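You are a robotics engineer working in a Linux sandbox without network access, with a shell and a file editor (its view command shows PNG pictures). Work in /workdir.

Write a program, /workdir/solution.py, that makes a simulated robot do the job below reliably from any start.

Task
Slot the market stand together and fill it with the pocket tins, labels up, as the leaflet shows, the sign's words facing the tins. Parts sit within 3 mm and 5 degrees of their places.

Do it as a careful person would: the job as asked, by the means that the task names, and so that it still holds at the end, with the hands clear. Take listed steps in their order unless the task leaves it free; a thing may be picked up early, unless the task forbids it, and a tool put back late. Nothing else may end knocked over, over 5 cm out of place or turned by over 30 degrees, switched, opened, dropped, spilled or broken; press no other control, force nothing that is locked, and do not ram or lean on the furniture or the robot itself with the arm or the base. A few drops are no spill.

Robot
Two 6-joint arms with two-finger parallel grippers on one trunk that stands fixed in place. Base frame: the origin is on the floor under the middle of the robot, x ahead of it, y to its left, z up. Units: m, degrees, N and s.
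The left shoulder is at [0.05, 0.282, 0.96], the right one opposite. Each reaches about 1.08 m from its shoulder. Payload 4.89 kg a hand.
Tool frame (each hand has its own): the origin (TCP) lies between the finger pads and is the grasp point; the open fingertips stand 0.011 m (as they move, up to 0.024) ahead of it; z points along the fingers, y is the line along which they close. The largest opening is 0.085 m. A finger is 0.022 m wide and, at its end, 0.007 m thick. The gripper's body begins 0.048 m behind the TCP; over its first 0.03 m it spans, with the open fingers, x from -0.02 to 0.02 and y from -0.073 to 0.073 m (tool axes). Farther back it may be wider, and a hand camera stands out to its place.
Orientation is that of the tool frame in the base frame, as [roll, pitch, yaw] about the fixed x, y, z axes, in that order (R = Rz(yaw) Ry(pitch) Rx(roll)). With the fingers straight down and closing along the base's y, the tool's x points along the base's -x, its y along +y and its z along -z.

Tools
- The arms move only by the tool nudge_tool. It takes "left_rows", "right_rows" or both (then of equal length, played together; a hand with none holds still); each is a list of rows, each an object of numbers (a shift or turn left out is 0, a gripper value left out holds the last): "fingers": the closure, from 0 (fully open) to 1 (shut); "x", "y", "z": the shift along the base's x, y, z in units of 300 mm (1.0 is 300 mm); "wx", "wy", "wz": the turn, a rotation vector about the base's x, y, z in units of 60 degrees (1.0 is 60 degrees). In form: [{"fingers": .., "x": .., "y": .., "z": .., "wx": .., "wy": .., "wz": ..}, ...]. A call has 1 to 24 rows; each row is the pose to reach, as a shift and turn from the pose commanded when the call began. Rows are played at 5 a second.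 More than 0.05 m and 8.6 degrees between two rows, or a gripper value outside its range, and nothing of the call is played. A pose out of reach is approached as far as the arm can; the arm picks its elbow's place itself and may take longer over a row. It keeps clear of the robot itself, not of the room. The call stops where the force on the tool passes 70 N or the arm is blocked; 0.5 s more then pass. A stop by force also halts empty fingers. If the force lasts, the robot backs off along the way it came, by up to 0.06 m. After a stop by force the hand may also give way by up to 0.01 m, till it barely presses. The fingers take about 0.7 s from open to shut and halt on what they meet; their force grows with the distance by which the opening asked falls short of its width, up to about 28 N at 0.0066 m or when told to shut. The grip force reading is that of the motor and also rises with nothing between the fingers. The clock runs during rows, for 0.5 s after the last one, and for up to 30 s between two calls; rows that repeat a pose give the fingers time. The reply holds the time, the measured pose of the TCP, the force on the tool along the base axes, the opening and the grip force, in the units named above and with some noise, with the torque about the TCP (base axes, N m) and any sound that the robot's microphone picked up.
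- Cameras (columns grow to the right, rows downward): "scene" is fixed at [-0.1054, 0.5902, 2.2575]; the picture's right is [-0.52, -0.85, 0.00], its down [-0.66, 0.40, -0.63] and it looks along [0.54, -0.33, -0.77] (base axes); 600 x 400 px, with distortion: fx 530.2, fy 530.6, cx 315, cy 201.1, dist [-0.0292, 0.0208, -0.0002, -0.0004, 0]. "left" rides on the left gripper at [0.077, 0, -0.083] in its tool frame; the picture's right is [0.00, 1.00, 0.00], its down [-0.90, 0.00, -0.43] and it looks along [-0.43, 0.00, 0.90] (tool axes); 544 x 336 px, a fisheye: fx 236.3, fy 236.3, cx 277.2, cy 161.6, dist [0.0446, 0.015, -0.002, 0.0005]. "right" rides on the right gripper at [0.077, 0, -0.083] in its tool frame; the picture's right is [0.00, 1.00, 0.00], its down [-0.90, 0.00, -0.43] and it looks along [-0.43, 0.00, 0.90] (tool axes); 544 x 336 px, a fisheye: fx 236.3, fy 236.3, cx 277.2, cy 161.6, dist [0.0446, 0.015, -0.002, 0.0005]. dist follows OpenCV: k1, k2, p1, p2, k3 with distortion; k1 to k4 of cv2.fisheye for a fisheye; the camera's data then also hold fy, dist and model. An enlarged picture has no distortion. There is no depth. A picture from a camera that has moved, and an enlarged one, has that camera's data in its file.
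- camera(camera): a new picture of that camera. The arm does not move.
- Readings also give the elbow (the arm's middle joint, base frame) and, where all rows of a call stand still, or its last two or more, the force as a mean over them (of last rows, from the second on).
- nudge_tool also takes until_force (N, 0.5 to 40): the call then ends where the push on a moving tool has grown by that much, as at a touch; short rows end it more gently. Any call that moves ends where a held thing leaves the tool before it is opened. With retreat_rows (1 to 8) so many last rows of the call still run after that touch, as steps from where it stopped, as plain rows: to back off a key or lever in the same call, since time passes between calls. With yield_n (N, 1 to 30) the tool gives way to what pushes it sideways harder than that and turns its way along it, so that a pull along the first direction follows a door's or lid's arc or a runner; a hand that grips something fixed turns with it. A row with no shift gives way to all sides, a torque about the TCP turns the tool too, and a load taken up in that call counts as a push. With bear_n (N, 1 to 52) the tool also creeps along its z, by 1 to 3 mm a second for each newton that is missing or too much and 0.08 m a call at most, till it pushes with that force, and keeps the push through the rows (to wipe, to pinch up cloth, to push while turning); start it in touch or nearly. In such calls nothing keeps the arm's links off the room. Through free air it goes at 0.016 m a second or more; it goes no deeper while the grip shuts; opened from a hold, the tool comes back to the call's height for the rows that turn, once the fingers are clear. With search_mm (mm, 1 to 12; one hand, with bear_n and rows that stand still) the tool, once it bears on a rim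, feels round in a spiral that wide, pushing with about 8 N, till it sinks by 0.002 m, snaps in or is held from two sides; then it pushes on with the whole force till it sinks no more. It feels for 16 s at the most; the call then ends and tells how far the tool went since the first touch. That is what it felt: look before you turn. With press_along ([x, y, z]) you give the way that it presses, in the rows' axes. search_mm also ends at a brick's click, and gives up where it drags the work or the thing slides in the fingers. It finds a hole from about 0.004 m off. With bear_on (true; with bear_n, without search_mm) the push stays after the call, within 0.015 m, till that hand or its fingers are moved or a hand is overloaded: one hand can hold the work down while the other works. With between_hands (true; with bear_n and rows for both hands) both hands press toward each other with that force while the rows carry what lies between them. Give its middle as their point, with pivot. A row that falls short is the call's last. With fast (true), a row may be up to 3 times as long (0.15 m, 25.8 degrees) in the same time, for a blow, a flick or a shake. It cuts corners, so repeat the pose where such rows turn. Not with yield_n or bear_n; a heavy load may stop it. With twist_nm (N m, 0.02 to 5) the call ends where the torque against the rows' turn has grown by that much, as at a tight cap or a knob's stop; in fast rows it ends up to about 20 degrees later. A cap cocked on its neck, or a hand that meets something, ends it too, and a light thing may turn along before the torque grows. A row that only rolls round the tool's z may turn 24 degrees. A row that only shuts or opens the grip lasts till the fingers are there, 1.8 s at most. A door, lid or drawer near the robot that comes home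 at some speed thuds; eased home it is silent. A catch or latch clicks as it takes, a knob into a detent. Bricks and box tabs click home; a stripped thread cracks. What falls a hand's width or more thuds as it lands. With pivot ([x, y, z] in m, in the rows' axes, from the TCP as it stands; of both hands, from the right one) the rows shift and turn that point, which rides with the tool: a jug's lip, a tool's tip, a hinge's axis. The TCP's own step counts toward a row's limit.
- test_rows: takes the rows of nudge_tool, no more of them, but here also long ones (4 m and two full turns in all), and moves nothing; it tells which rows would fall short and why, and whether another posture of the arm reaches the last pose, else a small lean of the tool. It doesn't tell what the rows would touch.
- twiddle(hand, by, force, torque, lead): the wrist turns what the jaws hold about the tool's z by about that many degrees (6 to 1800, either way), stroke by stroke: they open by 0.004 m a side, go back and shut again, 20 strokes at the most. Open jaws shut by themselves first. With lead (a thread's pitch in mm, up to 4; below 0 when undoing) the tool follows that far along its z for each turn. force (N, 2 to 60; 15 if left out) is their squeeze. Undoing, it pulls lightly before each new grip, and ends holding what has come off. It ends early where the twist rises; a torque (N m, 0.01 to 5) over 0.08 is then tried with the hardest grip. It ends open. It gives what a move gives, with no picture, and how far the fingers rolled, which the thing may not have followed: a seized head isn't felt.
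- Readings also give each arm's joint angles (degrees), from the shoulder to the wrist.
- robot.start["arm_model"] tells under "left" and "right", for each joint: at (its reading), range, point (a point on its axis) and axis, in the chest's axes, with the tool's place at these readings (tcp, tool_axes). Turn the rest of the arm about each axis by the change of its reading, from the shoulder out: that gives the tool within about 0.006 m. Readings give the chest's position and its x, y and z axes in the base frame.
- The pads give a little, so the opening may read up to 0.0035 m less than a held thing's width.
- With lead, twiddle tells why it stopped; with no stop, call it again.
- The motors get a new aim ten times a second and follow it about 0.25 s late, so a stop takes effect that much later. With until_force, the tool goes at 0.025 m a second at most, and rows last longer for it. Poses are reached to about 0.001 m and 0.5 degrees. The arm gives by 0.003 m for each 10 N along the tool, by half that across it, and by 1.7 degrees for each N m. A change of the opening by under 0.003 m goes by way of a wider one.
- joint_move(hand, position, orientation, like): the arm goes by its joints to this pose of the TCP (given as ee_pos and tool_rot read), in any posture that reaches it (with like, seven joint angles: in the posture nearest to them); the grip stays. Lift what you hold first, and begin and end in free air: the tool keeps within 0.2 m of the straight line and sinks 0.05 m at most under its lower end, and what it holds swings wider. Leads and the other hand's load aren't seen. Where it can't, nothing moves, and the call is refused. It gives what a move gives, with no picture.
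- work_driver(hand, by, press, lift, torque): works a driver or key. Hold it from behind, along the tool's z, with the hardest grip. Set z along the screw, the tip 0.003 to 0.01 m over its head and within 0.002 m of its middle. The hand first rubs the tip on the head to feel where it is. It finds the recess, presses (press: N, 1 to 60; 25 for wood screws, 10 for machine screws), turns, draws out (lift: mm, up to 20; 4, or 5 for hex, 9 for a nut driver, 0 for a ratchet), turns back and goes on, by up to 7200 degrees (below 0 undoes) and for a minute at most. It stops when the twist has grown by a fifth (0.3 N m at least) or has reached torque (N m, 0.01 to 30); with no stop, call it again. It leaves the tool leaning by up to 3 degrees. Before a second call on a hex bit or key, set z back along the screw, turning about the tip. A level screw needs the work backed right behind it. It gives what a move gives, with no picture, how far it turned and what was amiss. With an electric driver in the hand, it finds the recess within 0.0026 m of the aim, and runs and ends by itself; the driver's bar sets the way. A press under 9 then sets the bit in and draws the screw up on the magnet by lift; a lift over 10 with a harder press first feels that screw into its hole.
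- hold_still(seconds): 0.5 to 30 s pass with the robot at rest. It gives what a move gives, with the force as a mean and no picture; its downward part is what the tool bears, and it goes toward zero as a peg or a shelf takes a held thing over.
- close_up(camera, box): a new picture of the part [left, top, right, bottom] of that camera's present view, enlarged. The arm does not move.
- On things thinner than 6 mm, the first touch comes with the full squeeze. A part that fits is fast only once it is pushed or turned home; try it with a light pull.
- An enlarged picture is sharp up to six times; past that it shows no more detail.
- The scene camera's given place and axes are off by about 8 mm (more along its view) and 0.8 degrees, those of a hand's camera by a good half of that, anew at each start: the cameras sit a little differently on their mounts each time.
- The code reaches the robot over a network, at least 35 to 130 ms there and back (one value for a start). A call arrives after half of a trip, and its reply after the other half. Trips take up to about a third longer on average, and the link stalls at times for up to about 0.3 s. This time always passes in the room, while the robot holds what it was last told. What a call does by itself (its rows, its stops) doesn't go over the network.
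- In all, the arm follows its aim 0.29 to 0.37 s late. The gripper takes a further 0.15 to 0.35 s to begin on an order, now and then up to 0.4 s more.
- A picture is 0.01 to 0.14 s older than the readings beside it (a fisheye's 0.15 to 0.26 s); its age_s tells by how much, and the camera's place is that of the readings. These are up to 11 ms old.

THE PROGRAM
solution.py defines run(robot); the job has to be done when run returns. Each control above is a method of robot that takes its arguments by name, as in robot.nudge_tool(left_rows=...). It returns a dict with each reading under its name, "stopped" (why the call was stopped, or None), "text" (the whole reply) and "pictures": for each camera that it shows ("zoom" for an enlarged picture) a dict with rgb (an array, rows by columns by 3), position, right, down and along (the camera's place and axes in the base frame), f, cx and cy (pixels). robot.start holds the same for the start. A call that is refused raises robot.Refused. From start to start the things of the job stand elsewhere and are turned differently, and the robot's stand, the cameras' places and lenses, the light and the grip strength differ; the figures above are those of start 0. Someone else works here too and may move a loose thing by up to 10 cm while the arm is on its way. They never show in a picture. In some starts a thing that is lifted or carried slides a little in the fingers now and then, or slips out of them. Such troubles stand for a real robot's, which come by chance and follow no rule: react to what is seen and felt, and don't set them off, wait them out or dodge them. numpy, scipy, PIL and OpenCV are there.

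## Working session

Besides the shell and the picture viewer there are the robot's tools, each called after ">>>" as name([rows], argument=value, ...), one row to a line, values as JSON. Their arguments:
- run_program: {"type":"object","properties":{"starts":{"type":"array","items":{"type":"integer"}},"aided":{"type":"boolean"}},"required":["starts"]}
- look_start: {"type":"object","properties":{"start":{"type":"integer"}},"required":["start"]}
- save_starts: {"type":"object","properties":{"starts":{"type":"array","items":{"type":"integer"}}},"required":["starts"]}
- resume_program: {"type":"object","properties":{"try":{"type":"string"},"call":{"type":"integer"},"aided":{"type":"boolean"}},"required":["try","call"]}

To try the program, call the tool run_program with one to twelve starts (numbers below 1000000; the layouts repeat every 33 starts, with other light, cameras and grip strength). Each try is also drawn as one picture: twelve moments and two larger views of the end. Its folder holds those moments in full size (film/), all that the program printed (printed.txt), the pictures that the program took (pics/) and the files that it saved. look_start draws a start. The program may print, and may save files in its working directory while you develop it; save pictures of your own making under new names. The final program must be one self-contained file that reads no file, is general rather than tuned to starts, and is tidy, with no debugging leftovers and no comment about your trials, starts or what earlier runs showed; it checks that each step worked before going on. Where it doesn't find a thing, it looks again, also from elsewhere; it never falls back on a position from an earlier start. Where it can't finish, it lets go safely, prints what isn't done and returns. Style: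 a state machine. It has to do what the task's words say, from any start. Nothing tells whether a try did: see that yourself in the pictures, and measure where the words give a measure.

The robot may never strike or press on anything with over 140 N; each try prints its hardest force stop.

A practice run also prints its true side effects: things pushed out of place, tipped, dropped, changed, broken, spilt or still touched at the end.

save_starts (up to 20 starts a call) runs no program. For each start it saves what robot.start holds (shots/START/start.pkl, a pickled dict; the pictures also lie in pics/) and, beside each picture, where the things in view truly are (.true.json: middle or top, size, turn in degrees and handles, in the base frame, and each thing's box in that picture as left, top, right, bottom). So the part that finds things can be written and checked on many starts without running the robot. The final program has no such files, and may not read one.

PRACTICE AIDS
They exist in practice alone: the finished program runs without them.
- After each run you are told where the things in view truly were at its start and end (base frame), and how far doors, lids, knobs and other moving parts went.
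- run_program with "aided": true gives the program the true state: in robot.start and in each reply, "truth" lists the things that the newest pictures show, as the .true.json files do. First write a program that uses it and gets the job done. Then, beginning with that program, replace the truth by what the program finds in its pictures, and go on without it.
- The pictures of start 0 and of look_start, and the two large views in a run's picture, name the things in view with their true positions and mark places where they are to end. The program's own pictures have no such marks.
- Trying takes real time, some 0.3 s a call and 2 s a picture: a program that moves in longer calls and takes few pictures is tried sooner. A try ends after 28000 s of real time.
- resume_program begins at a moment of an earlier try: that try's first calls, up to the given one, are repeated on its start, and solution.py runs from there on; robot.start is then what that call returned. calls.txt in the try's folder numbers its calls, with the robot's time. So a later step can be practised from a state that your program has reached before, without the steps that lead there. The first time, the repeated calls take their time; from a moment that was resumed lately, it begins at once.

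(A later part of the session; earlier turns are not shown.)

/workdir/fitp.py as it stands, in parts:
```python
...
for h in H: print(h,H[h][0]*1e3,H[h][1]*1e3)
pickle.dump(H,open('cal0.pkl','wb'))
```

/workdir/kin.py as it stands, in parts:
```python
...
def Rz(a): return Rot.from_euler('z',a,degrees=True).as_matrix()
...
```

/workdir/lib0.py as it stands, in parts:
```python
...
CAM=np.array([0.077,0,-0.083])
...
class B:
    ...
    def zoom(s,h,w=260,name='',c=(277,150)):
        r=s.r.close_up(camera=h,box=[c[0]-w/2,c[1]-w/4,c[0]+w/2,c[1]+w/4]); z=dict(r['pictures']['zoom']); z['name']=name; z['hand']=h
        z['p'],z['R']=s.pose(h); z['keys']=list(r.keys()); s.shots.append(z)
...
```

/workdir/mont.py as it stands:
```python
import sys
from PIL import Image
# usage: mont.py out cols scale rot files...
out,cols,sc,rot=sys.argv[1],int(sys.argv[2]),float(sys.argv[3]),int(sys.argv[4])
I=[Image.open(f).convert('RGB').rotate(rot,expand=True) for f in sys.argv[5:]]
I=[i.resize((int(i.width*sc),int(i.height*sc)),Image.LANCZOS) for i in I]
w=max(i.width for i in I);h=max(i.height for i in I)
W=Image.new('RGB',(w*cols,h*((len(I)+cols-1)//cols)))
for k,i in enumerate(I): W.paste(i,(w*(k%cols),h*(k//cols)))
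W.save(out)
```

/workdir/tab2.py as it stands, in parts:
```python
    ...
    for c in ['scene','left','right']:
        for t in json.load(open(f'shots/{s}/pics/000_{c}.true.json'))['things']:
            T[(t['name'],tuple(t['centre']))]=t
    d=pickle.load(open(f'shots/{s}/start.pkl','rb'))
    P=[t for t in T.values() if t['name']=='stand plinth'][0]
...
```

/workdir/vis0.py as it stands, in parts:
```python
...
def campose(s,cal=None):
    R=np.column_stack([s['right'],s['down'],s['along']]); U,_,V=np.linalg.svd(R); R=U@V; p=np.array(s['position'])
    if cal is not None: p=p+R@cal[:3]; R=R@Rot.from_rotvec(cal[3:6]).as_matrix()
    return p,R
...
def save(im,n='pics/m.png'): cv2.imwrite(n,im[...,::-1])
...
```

>>> run_program(starts=[0], aided=true)

```text
start 0: the program ran to its end; ended at 78 s after 74 calls; force stops 0; side effects: none; picture: runs/007_start0/film.png
truly, at the start (base frame, m): stand plinth middle [0.838, 0.002, 0.751], turned -90.0 degrees; stepped side middle [0.837, -0.368, 0.825], turned -90.0 degrees; stepped side middle [0.837, -0.42, 0.825], turned -90.0 degrees; tin shelf middle [0.831, 0.391, 0.762], turned -2.0 degrees; calendula pocket tin middle [0.659, -0.327, 0.749], turned 8.0 degrees; calendula pocket tin middle [0.65, -0.254, 0.749], turned -79.0 degrees; calendula pocket tin middle [0.913, -0.19, 0.758], turned -16.0 degrees; tin shelf middle [0.827, 0.313, 0.762], turned -2.0 degrees; comfrey pocket tin middle [0.729, -0.168, 0.758], turned 1.0 degrees; comfrey pocket tin middle [0.808, -0.184, 0.758], turned 25.0 degrees; comfrey pocket tin middle [0.913, -0.25, 0.758], turned 84.0 degrees; tin shelf middle [0.824, 0.235, 0.762], turned -2.0 degrees; lavender pocket tin middle [0.661, 0.027,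 0.749], turned -20.0 degrees; lavender pocket tin middle [0.759, -0.297, 0.758], turned 113.0 degrees; lavender pocket tin middle [0.913, -0.31, 0.758], turned -176.0 degrees; green sign middle [0.821, 0.165, 0.78], turned -2.0 degrees
truly, at the end (base frame, m): stand plinth middle [0.838, 0.002, 0.751], turned -90.0 degrees; stepped side middle [0.837, -0.368, 0.825], turned -90.0 degrees; stepped side middle [0.837, -0.42, 0.825], turned -90.0 degrees; tin shelf middle [0.831, 0.391, 0.762], turned -2.0 degrees; calendula pocket tin middle [0.659, -0.327, 0.749], turned 8.0 degrees; calendula pocket tin middle [0.65, -0.254, 0.749], turned -79.0 degrees; calendula pocket tin middle [0.913, -0.19, 0.758], turned -16.0 degrees; tin shelf middle [0.827, 0.313, 0.762], turned -2.0 degrees; comfrey pocket tin middle [0.729, -0.168, 0.758], turned 1.0 degrees; comfrey pocket tin middle [0.808, -0.184, 0.758], turned 25.0 degrees; comfrey pocket tin middle [0.913, -0.25, 0.758], turned 84.0 degrees; tin shelf middle [0.824, 0.235, 0.762], turned -2.0 degrees; lavender pocket tin middle [0.661, 0.027, 0.749], turned -20.0 degrees; lavender pocket tin middle [0.759, -0.297, 0.758], turned 113.0 degrees; lavender pocket tin middle [0.913, -0.31, 0.758], turned -176.0 degrees; green sign middle [0.821, 0.165, 0.78], turned -2.0 degrees
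] 49.5
rot [0, 0, 0] (0, 0, 0.2) meas-cmd [-0.9  1.9 -1.8] [ 0.  -0.1  0.5] [-0.8, -0.4, -0.3] 50.6
rot [0, 0, 0] (0, 0, 0.2) meas-cmd [-1.7  1.1 -1.9] [ 0.  -0.1  0.5] [-0.6, 0.0, -0.6] 51.7
rot [0, 0, 0] (0, 0, -0.2) meas-cmd [-0.7  0.5 -1.9] [ 0.  -0.1  0.5] [-0.4, 0.5, -0.3] 52.8
rot [0, 0, 0] (0, 0, -0.2) meas-cmd [-0.7  0.5 -1.8] [ 0.  -0.1  0.5] [-0.4, -0.4, 0.1] 53.9
rot [0, 0, 0] (0, 0, -0.2) meas-cmd [-1.7  0.5 -1.3] [-0.  -0.1  0. ] [0.1, 0.1, -0.1] 55.0
rot [0, 0, 0] (0, 0, -0.2) meas-cmd [-1.8  0.4 -1.3] [-0.  -0.1  0. ] [0.6, 0.2, 0.2] 56.0
rot [0, 0, 0] (0.2, 0, 0) meas-cmd [-1.8  0.4 -1.3] [-0.  -0.1  0. ] [0.1, -0.5, -0.6] 57.1
rot [0, 0, 0] (0.2, 0, 0) meas-cmd [-1.5  1.3 -1.6] [ 0.37 -0.3   0.04] [-0.3, -0.3, -0.5] 58.2
rot [0, 0, 0] (0.2, 0, 0) meas-cmd [-1.4  1.3 -1.5] [ 0.37 -0.4   0.04] [0.7, 0.0, -0.7] 59.3
rot [0, 0, 0] (-0.2, 0, 0) meas-cmd [-1.4  1.3 -1.5] [ 0.37 -0.4   0.04] [-0.2, 0.6, 0.3] 60.4
rot [0, 0, 0] (-0.2, 0, 0) meas-cmd [-1.3  1.1 -0.3] [ 0.37 -0.4   0.04] [-0.4, 0.2, 1.0] 61.5
rot [0, 0, 0] (-0.2, 0, 0) meas-cmd [-1.3  1.2 -0.2] [-0.  -0.1  0. ] [0.5, -0.4, 0.5] 62.6
rot [0, 0, 0] (-0.2, 0, 0) meas-cmd [-1.4  1.2 -1.2] [-0.  -0.1  0. ] [0.0, 0.2, 0.2] 63.7
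0.3 0.06 0.1 65.2
0.5 0.0419 0.1 66.5
0.7 0.0253 0.0 68.0
0.9 0.0083 0.0 69.3
1.0 0.0001 19.5 70.6
0.88 0.0102 0.2 72.0
0.86 0.0119 0.0 73.5
0.8 0.0168 0.1 74.4
0.45 0.0469 0.2 76.1
[0, 0, 544, 336] 126.8 271.8 271.8 [ 7.137e-01 -6.000e-04 -7.004e-01] (544, 544, 3)
[60, 100, 494, 220] 218.8 272.2 273.9 [ 7.137e-01 -6.000e-04 -7.004e-01] (544, 544, 3)
[177, 0, 377, 100] 523.5 272.4 561.4 [ 7.137e-01 -6.000e-04 -7.005e-01] (544, 544, 3)
[177, 236, 377, 336] 509.3 272.4 -48.0 [ 7.137e-01 -6.000e-04 -7.004e-01] (544, 544, 3)
time_s: 77.6
left_ee_pos: [0.5599, 0.251, 1.0618]
left_tool_rot: [-180.0, 0.0, -180.0]
left_force: [0.2, -0.4, -0.3]
left_mean force: [-0.27, -0.09, 0.01]
left_ft_torque: [0.0, -0.02, 0.03]
left_grip_width: 0.0853
left_grip_force: 0.0
left_joint angles: [4.0, 3.6, 0.0, 98.2, 101.9, 90.0, 3.9]
left_elbow: [0.087, 0.4085, 1.3828]
right_ee_pos: [0.7991, -0.2, 0.9496]
right_tool_rot: [180.0, 20.0, 179.9]
right_force: [0.2, -0.3, 0.0]
right_mean force: [0.01, -0.14, 0.12]
right_ft_torque: [0.0, -0.02, 0.0]
right_grip_width: 0.0469
right_grip_force: 0.1
right_joint angles: [7.4, 33.2, 0.0, 82.8, 135.9, 92.6, 7.0]
right_elbow: [0.2903, -0.3821, 1.3133]
chest position: [0.0001, 0.0001, 0.96]
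chest axes: [[1.0, 0.0, 0.0], [0.0, 1.0, 0.0], [0.0, 0.0, 1.0]]
```

```bash
cd /workdir; D=$(ls -d runs/* | tail -1); head -57 $D/printed.txt; cd $D/pics; python3 ../../../mont.py ../../../pics/m.png 4 0.75 180 $(ls *right.png | tail -3) 000_right.png *zoom.png
```

```text
right err [ 1.  -0.8  1.1] [ 0.   0.1 -0.1] None spare 0.203 roll 7 2.5
still [0, 0, 0] (0, 0, 0) meas-cmd [ 0.  -0.1  0. ] [-0.  -0.1  0. ] [1.3, 0.9, -0.7] 3.6
still [0, 0, 0] (0, 0, 0) meas-cmd [ 0.  -0.1  0. ] [-0.  -0.1  0. ] [0.1, -0.4, -0.1] 4.7
still [0, 0, 0] (0, 0, 0) meas-cmd [ 0.  -0.1  0. ] [-0.  -0.1  0. ] [-0.3, -0.4, -0.3] 5.8
step [0.5, 0, 0] (0, 0, 0) meas-cmd [-0.5 -0.1  0. ] [-0.  -0.1  0. ] [0.3, -1.3, -0.3] 6.9
step [0.5, 0, 0] (0, 0, 0) meas-cmd [-0.2  0.6  0.1] [-0.  -0.1  0. ] [0.5, 0.8, -0.3] 8.0
step [0.5, 0, 0] (0, 0, 0) meas-cmd [-0.8  0.9 -1. ] [-0.  -0.1  0. ] [-0.5, -0.1, 0.1] 9.1
step [0.5, 0, 0] (0, 0, 0) meas-cmd [-1.3  0.9 -1. ] [-0.  -0.1  0. ] [-0.7, 0.6, -0.9] 10.2
step [-0.5, 0, 0] (0, 0, 0) meas-cmd [-0.3  1.6 -0.9] [-0.  -0.1  0. ] [0.6, 0.0, -0.4] 11.3
step [-0.5, 0, 0] (0, 0, 0) meas-cmd [-1.9  1.7 -0.9] [-0.  -0.1  0. ] [0.3, -0.8, 0.5] 12.4
step [-0.5, 0, 0] (0, 0, 0) meas-cmd [-1.5  1.7 -1. ] [-0.  -0.1  0. ] [-0.1, -0.5, 0.6] 13.5
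step [-0.5, 0, 0] (0, 0, 0) meas-cmd [-1.   1.7 -1. ] [-0.  -0.1  0. ] [0.2, -0.1, 0.2] 14.6
step [-0.5, 0, 0] (0, 0, 0) meas-cmd [-0.5  1.7 -1. ] [-0.  -0.1  0. ] [-0.2, 0.9, -0.2] 15.7
step [3, 0, 0] (0, 0, 0) meas-cmd [-1.2  1.6 -1. ] [0. 0. 0.] [0.4, 0.3, 0.3] 16.8
step [-3, 0, 0] (0, 0, 0) meas-cmd [-1.5  1.2 -0.5] [-0.  -0.1  0. ] [-0.6, 0.5, 1.7] 17.8
step [20, 0, 0] (0, 0, 0) meas-cmd [-0.1  1.7  0.7] [0. 0. 0.] [0.0, -0.6, -0.7] 18.9
step [-20, 0, 0] (0, 0, 0) meas-cmd [-0.7  1.3  2.1] [-0.  -0.1  0. ] [-0.2, -0.5, 0.6] 20.0
step [0, 0.5, 0] (0, 0, 0) meas-cmd [-1.8  1.7  1. ] [-0.  -0.1  0. ] [-0.1, -0.1, -0.1] 21.1
step [0, 0.5, 0] (0, 0, 0) meas-cmd [-0.8  0.4  0.1] [-0.  -0.1  0. ] [0.3, 0.1, 0.1] 22.2
step [0, 0.5, 0] (0, 0, 0) meas-cmd [-0.4  1.1 -0.1] [-0.  -0.1  0. ] [0.3, -0.5, -0.2] 23.3
step [0, 0.5, 0] (0, 0, 0) meas-cmd [-0.3  0.6 -0.1] [-0.  -0.1  0. ] [-0.1, 0.6, 0.5] 24.4
step [0, -0.5, 0] (0, 0, 0) meas-cmd [-0.8  0.1  0.1] [-0.  -0.1  0. ] [-0.1, 0.2, 0.4] 25.5
step [0, -0.5, 0] (0, 0, 0) meas-cmd [-0.8  0.6  0. ] [-0.  -0.1  0. ] [0.0, -1.1, -0.6] 26.6
step [0, -0.5, 0] (0, 0, 0) meas-cmd [-0.9  1.2  0. ] [-0.  -0.1  0. ] [1.7, 0.0, 0.0] 27.7
step [0, -0.5, 0] (0, 0, 0) meas-cmd [-0.   1.1  0.1] [-0.  -0.1  0. ] [-0.1, 0.2, 0.3] 28.8
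step [0, -0.5, 0] (0, 0, 0) meas-cmd [-0.3  0.7 -0.9] [-0.  -0.1  0. ] [0.4, 0.0, 0.6] 29.8
step [0, 3, 0] (0, 0, 0) meas-cmd [-0.6  1.5 -0.7] [-0.  -0.1  0. ] [0.2, -0.9, 0.0] 30.9
step [0, -3, 0] (0, 0, 0) meas-cmd [-0.6  0.6  0.3] [-0.  -0.1  0. ] [0.6, 0.0, -0.2] 32.0
step [0, 20, 0] (0, 0, 0) meas-cmd [ 0.7  3.2 -2.5] [-0.   0.   0.1] [0.1, 0.6, -0.7] 33.1
step [0, -20, 0] (0, 0, 0) meas-cmd [ 1.   2.9 -1.6] [-0.  -0.1  0. ] [0.0, 0.1, 0.0] 34.2
step [0, 0, 0.5] (0, 0, 0) meas-cmd [ 0.4  2.2 -1.1] [-0.  -0.1  0. ] [-0.4, -0.3, 0.2] 35.3
step [0, 0, 0.5] (0, 0, 0) meas-cmd [-0.1  1.  -0.9] [-0.  -0.1  0. ] [-1.2, -0.1, 0.0] 36.4
step [0, 0, 0.5] (0, 0, 0) meas-cmd [ 0.2  2.  -1.3] [-0.  -0.1  0. ] [-0.1, -0.2, 0.3] 37.5
step [0, 0, 0.5] (0, 0, 0) meas-cmd [-0.2  1.1 -1.8] [-0.  -0.1  0. ] [0.9, 0.1, 0.2] 38.6
step [0, 0, -0.5] (0, 0, 0) meas-cmd [-1.2  1.5 -1.1] [-0.  -0.1  0. ] [-0.5, 1.0, 0.3] 39.7
step [0, 0, -0.5] (0, 0, 0) meas-cmd [-1.2  1.5 -0.6] [-0.  -0.1  0. ] [0.6, 1.2, 0.6] 40.8
step [0, 0, -0.5] (0, 0, 0) meas-cmd [-1.1  1.8 -1.1] [-0.  -0.1  0. ] [0.3, -0.2, 0.1] 41.9
step [0, 0, -0.5] (0, 0, 0) meas-cmd [ 0.4  2.  -0.8] [-0.  -0.1  0. ] [-0.9, 0.2, -0.4] 42.9
step [0, 0, -0.5] (0, 0, 0) meas-cmd [-0.4  1.1 -1. ] [-0.  -0.1  0. ] [-0.3, -0.5, -0.2] 44.0
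step [0, 0, 3] (0, 0, 0) meas-cmd [-0.1  1.2 -1.1] [-0.  -0.1  0. ] [0.9, 0.2, 0.1] 45.1
step [0, 0, -3] (0, 0, 0) meas-cmd [-0.2  1.2 -1.2] [-0.  -0.1  0. ] [-0.1, -0.3, -0.3] 46.2
step [0, 0, 20] (0, 0, 0) meas-cmd [ 0.2 -0.4 -4.6] [-0.  -0.1  0. ] [-0.1, -0.3, 0.1] 47.3
step [0, 0, -20] (0, 0, 0) meas-cmd [-1.1  2.1 -3.7] [-0.  -0.1  0. ] [0.6, 0.2, -0.3] 48.4
rot [0, 0, 0] (0, 0, 0.2) meas-cmd [-1.1  2.  -3.7] [-0.  -0.1  0. ] [-0.7, 0.3, -1.0] 49.5
rot [0, 0, 0] (0, 0, 0.2) meas-cmd [-0.9  1.9 -1.8] [ 0.  -0.1  0.5] [-0.8, -0.4, -0.3] 50.6
rot [0, 0, 0] (0, 0, 0.2) meas-cmd [-1.7  1.1 -1.9] [ 0.  -0.1  0.5] [-0.6, 0.0, -0.6] 51.7
rot [0, 0, 0] (0, 0, -0.2) meas-cmd [-0.7  0.5 -1.9] [ 0.  -0.1  0.5] [-0.4, 0.5, -0.3] 52.8
rot [0, 0, 0] (0, 0, -0.2) meas-cmd [-0.7  0.5 -1.8] [ 0.  -0.1  0.5] [-0.4, -0.4, 0.1] 53.9
rot [0, 0, 0] (0, 0, -0.2) meas-cmd [-1.7  0.5 -1.3] [-0.  -0.1  0. ] [0.1, 0.1, -0.1] 55.0
rot [0, 0, 0] (0, 0, -0.2) meas-cmd [-1.8  0.4 -1.3] [-0.  -0.1  0. ] [0.6, 0.2, 0.2] 56.0
rot [0, 0, 0] (0.2, 0, 0) meas-cmd [-1.8  0.4 -1.3] [-0.  -0.1  0. ] [0.1, -0.5, -0.6] 57.1
rot [0, 0, 0] (0.2, 0, 0) meas-cmd [-1.5  1.3 -1.6] [ 0.37 -0.3   0.04] [-0.3, -0.3, -0.5] 58.2
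rot [0, 0, 0] (0.2, 0, 0) meas-cmd [-1.4  1.3 -1.5] [ 0.37 -0.4   0.04] [0.7, 0.0, -0.7] 59.3
rot [0, 0, 0] (-0.2, 0, 0) meas-cmd [-1.4  1.3 -1.5] [ 0.37 -0.4   0.04] [-0.2, 0.6, 0.3] 60.4
rot [0, 0, 0] (-0.2, 0, 0) meas-cmd [-1.3  1.1 -0.3] [ 0.37 -0.4   0.04] [-0.4, 0.2, 1.0] 61.5
rot [0, 0, 0] (-0.2, 0, 0) meas-cmd [-1.3  1.2 -0.2] [-0.  -0.1  0. ] [0.5, -0.4, 0.5] 62.6
rot [0, 0, 0] (-0.2, 0, 0) meas-cmd [-1.4  1.2 -1.2] [-0.  -0.1  0. ] [0.0, 0.2, 0.2] 63.7
```

View /workdir/pics/m.png

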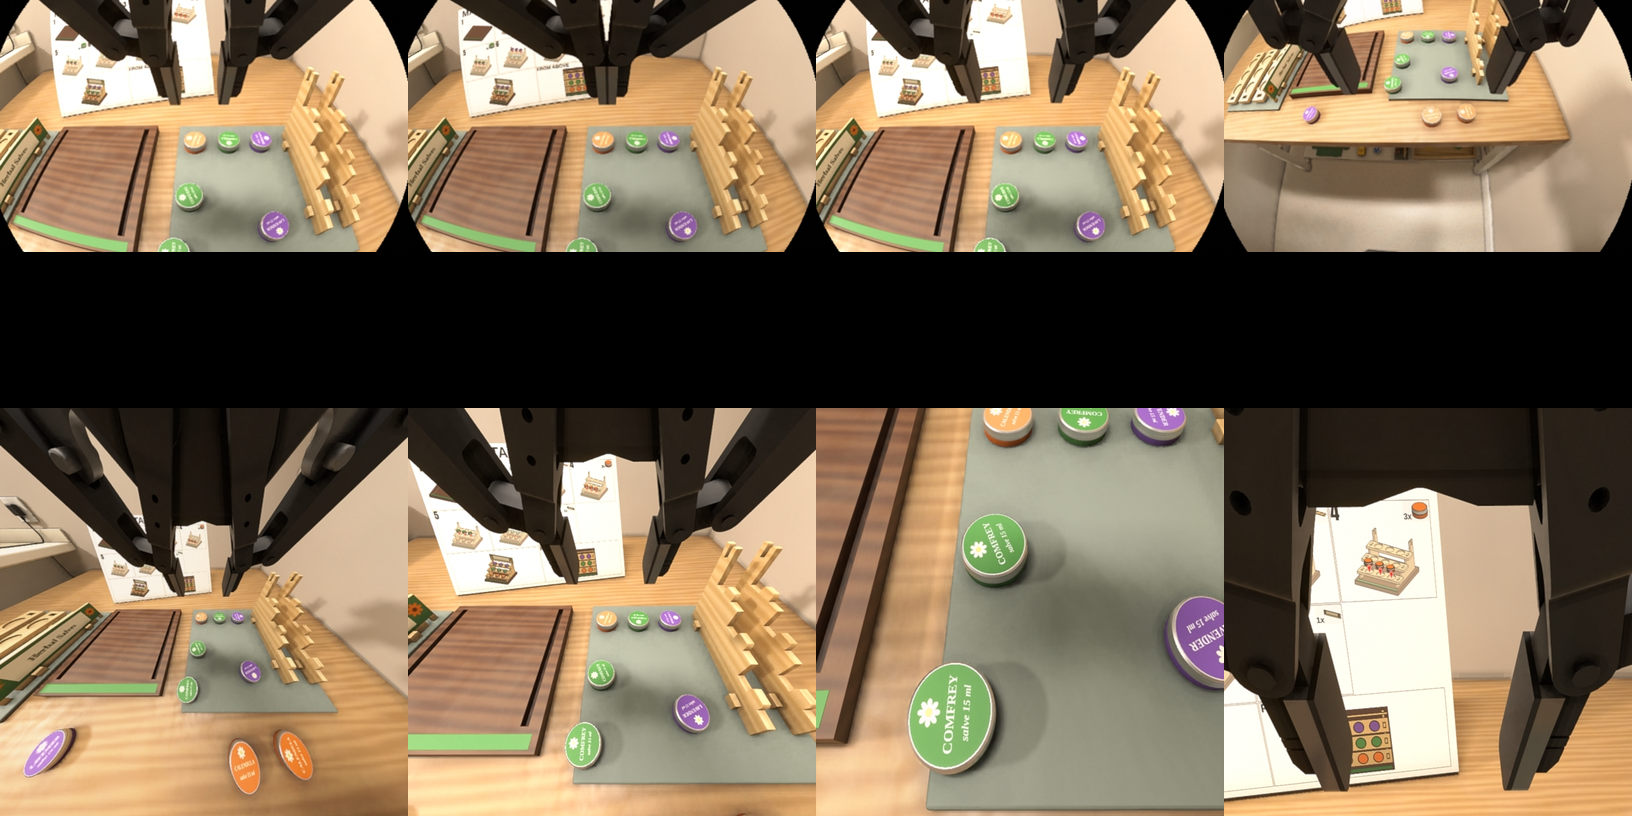

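```bash
cd /workdir; cat > bev.py <<'E'
import pickle,json,numpy as np,cv2,sys
from kin import *
def projfull(c,X):
    R=np.column_stack([c['right'],c['down'],c['along']]); q=(X-c['position'])@R
    x,y=q[...,0]/q[...,2],q[...,1]/q[...,2]; r=np.hypot(x,y)+1e-9; k=c['dist']
    if c['model']=='fisheye':
        t=np.arctan2(np.hypot(q[...,0],q[...,1]),q[...,2]); s=t*(1+k[0]*t**2+k[1]*t**4+k[2]*t**6+k[3]*t**8)/r*np.sign(q[...,2])
    else: s=1+k[0]*r**2+k[1]*r**4
    return np.stack([c['cx']+c['f']*x*s,c['cy']+c['fy']*y*s],-1)
def truth(s):
    T={}
    for c in ['scene','left','right']:
        for t in json.load(open(f'shots/{s}/pics/000_{c}.true.json'))['things']: T[(t['name'],tuple(t['centre']))]=t
    return list(T.values())
def bev(s,cam,z,res=0.003,xr=(-.9,.7),yr=(-1,.9)):
    d=pickle.load(open(f'shots/{s}/start.pkl','rb')); P=[t for t in truth(s) if t['name']=='stand plinth'][0]; R=Rz(P['yaw']+90)
    xs=np.arange(xr[1],xr[0],-res); ys=np.arange(yr[1],yr[0],-res)
    X=np.array([*P['centre'][:2],z])+xs[:,None,None]*R[:,0]+ys[None,:,None]*R[:,1]
    m=projfull(d['pictures'][cam],X).astype(np.float32); im=cv2.remap(d['pictures'][cam]['rgb'],m[...,0],m[...,1],cv2.INTER_LINEAR)
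    for g in np.arange(-1,1,.1):
        i=int((xr[1]-g)/res); j=int((yr[1]-g)/res)
        if 0<=i<im.shape[0]: im[i,::5]=(0,0,255); cv2.putText(im,'%.1f'%g,(1,i),0,.35,(255,0,0))
        if 0<=j<im.shape[1]: im[::5,j]=(0,0,255); cv2.putText(im,'%.1f'%g,(j-8,10),0,.3,(255,0,0))
    return im
if __name__=='__main__':
    cv2.imwrite('pics/m.png',np.vstack([np.hstack([bev(0,'scene',.74),bev(0,'scene',0)]),np.hstack([bev(2,'scene',.74),bev(2,'scene',0.0)])])[...,::-1])
E
python3 bev.py
```

```text
(no output)
```

View /workdir/pics/m.png

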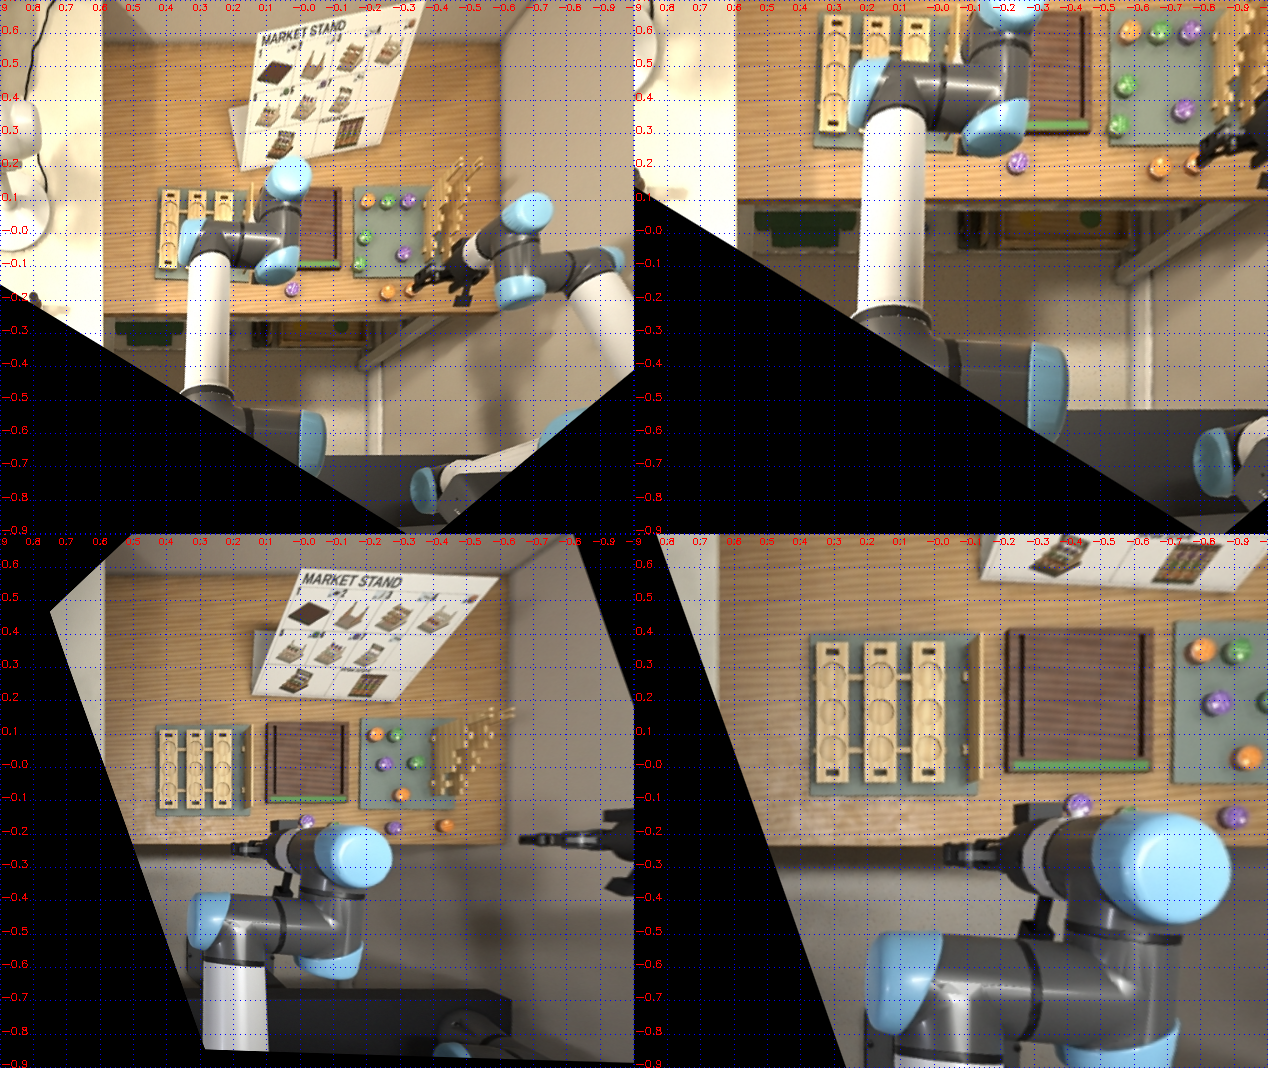

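```bash
cd /workdir; python3 - <<'E'
from vis0 import *
import json,glob
from bev import projfull,bev,truth
H=pickle.load(open('cal0.pkl','rb')); c=H['right'][1]
D='runs/007_start0/pics/'
ims=[]
for f in ['000_right']+[g[len(D):-4] for g in sorted(glob.glob(D+'*right.png'))[1:]]:
    j=json.load(open(D+f+'.json')); j={k:(np.array(v) if isinstance(v,list) else v) for k,v in j.items()}; rgb=cv2.imread(D+f+'.png')[...,::-1]
    p,R=campose(j); Rc=np.column_stack([[0,1,0],[-.9024,0,-.4309],[-.4309,0,.9024]]); Rt=R@Rc.T; pt=p-Rt@CAM if 'CAM' in dir() else p-Rt@np.array([.077,0,-.083])
    p2,R2=campose(j,c); j['position']=p2; j['right'],j['down'],j['along']=R2.T
    res=0.00025; ys=np.arange(-.01,.085,res); zs=np.arange(-.07,.035,res)
    X=pt+Rt[:,0]*.011+ys[None,:,None]*Rt[:,1]+zs[:,None,None]*Rt[:,2]
    m=projfull(j,X).astype(np.float32); im=cv2.remap(rgb,m[...,0],m[...,1],cv2.INTER_CUBIC); im=(255*(im/255.)**.5).astype(np.uint8)
    for g in range(-70,90,10):
        i=int((g/1000+.07)/res); k=int((g/1000+.01)/res)
        if 0<=i<im.shape[0]: im[i,::5]=(0,0,255); cv2.putText(im,str(g),(1,i),0,.35,(255,0,0))
        if 0<=k<im.shape[1]: im[::5,k]=(0,0,255); cv2.putText(im,str(g),(k,10),0,.35,(255,0,0))
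    ims.append(im)
A=np.hstack(ims)
L=[bev(s,'scene',.80,0.002,(.12,.5),(-.32,.18))[:,:250] for s in (1,2,4,5,6,8,10,12,14,15,17,18)]
Bm=np.vstack([np.hstack(L[:6]),np.hstack(L[6:])]); w=min(A.shape[1],Bm.shape[1])
save(np.vstack([A[:,:w],Bm[:,:w]]))
E
```

```text
(no output)
```

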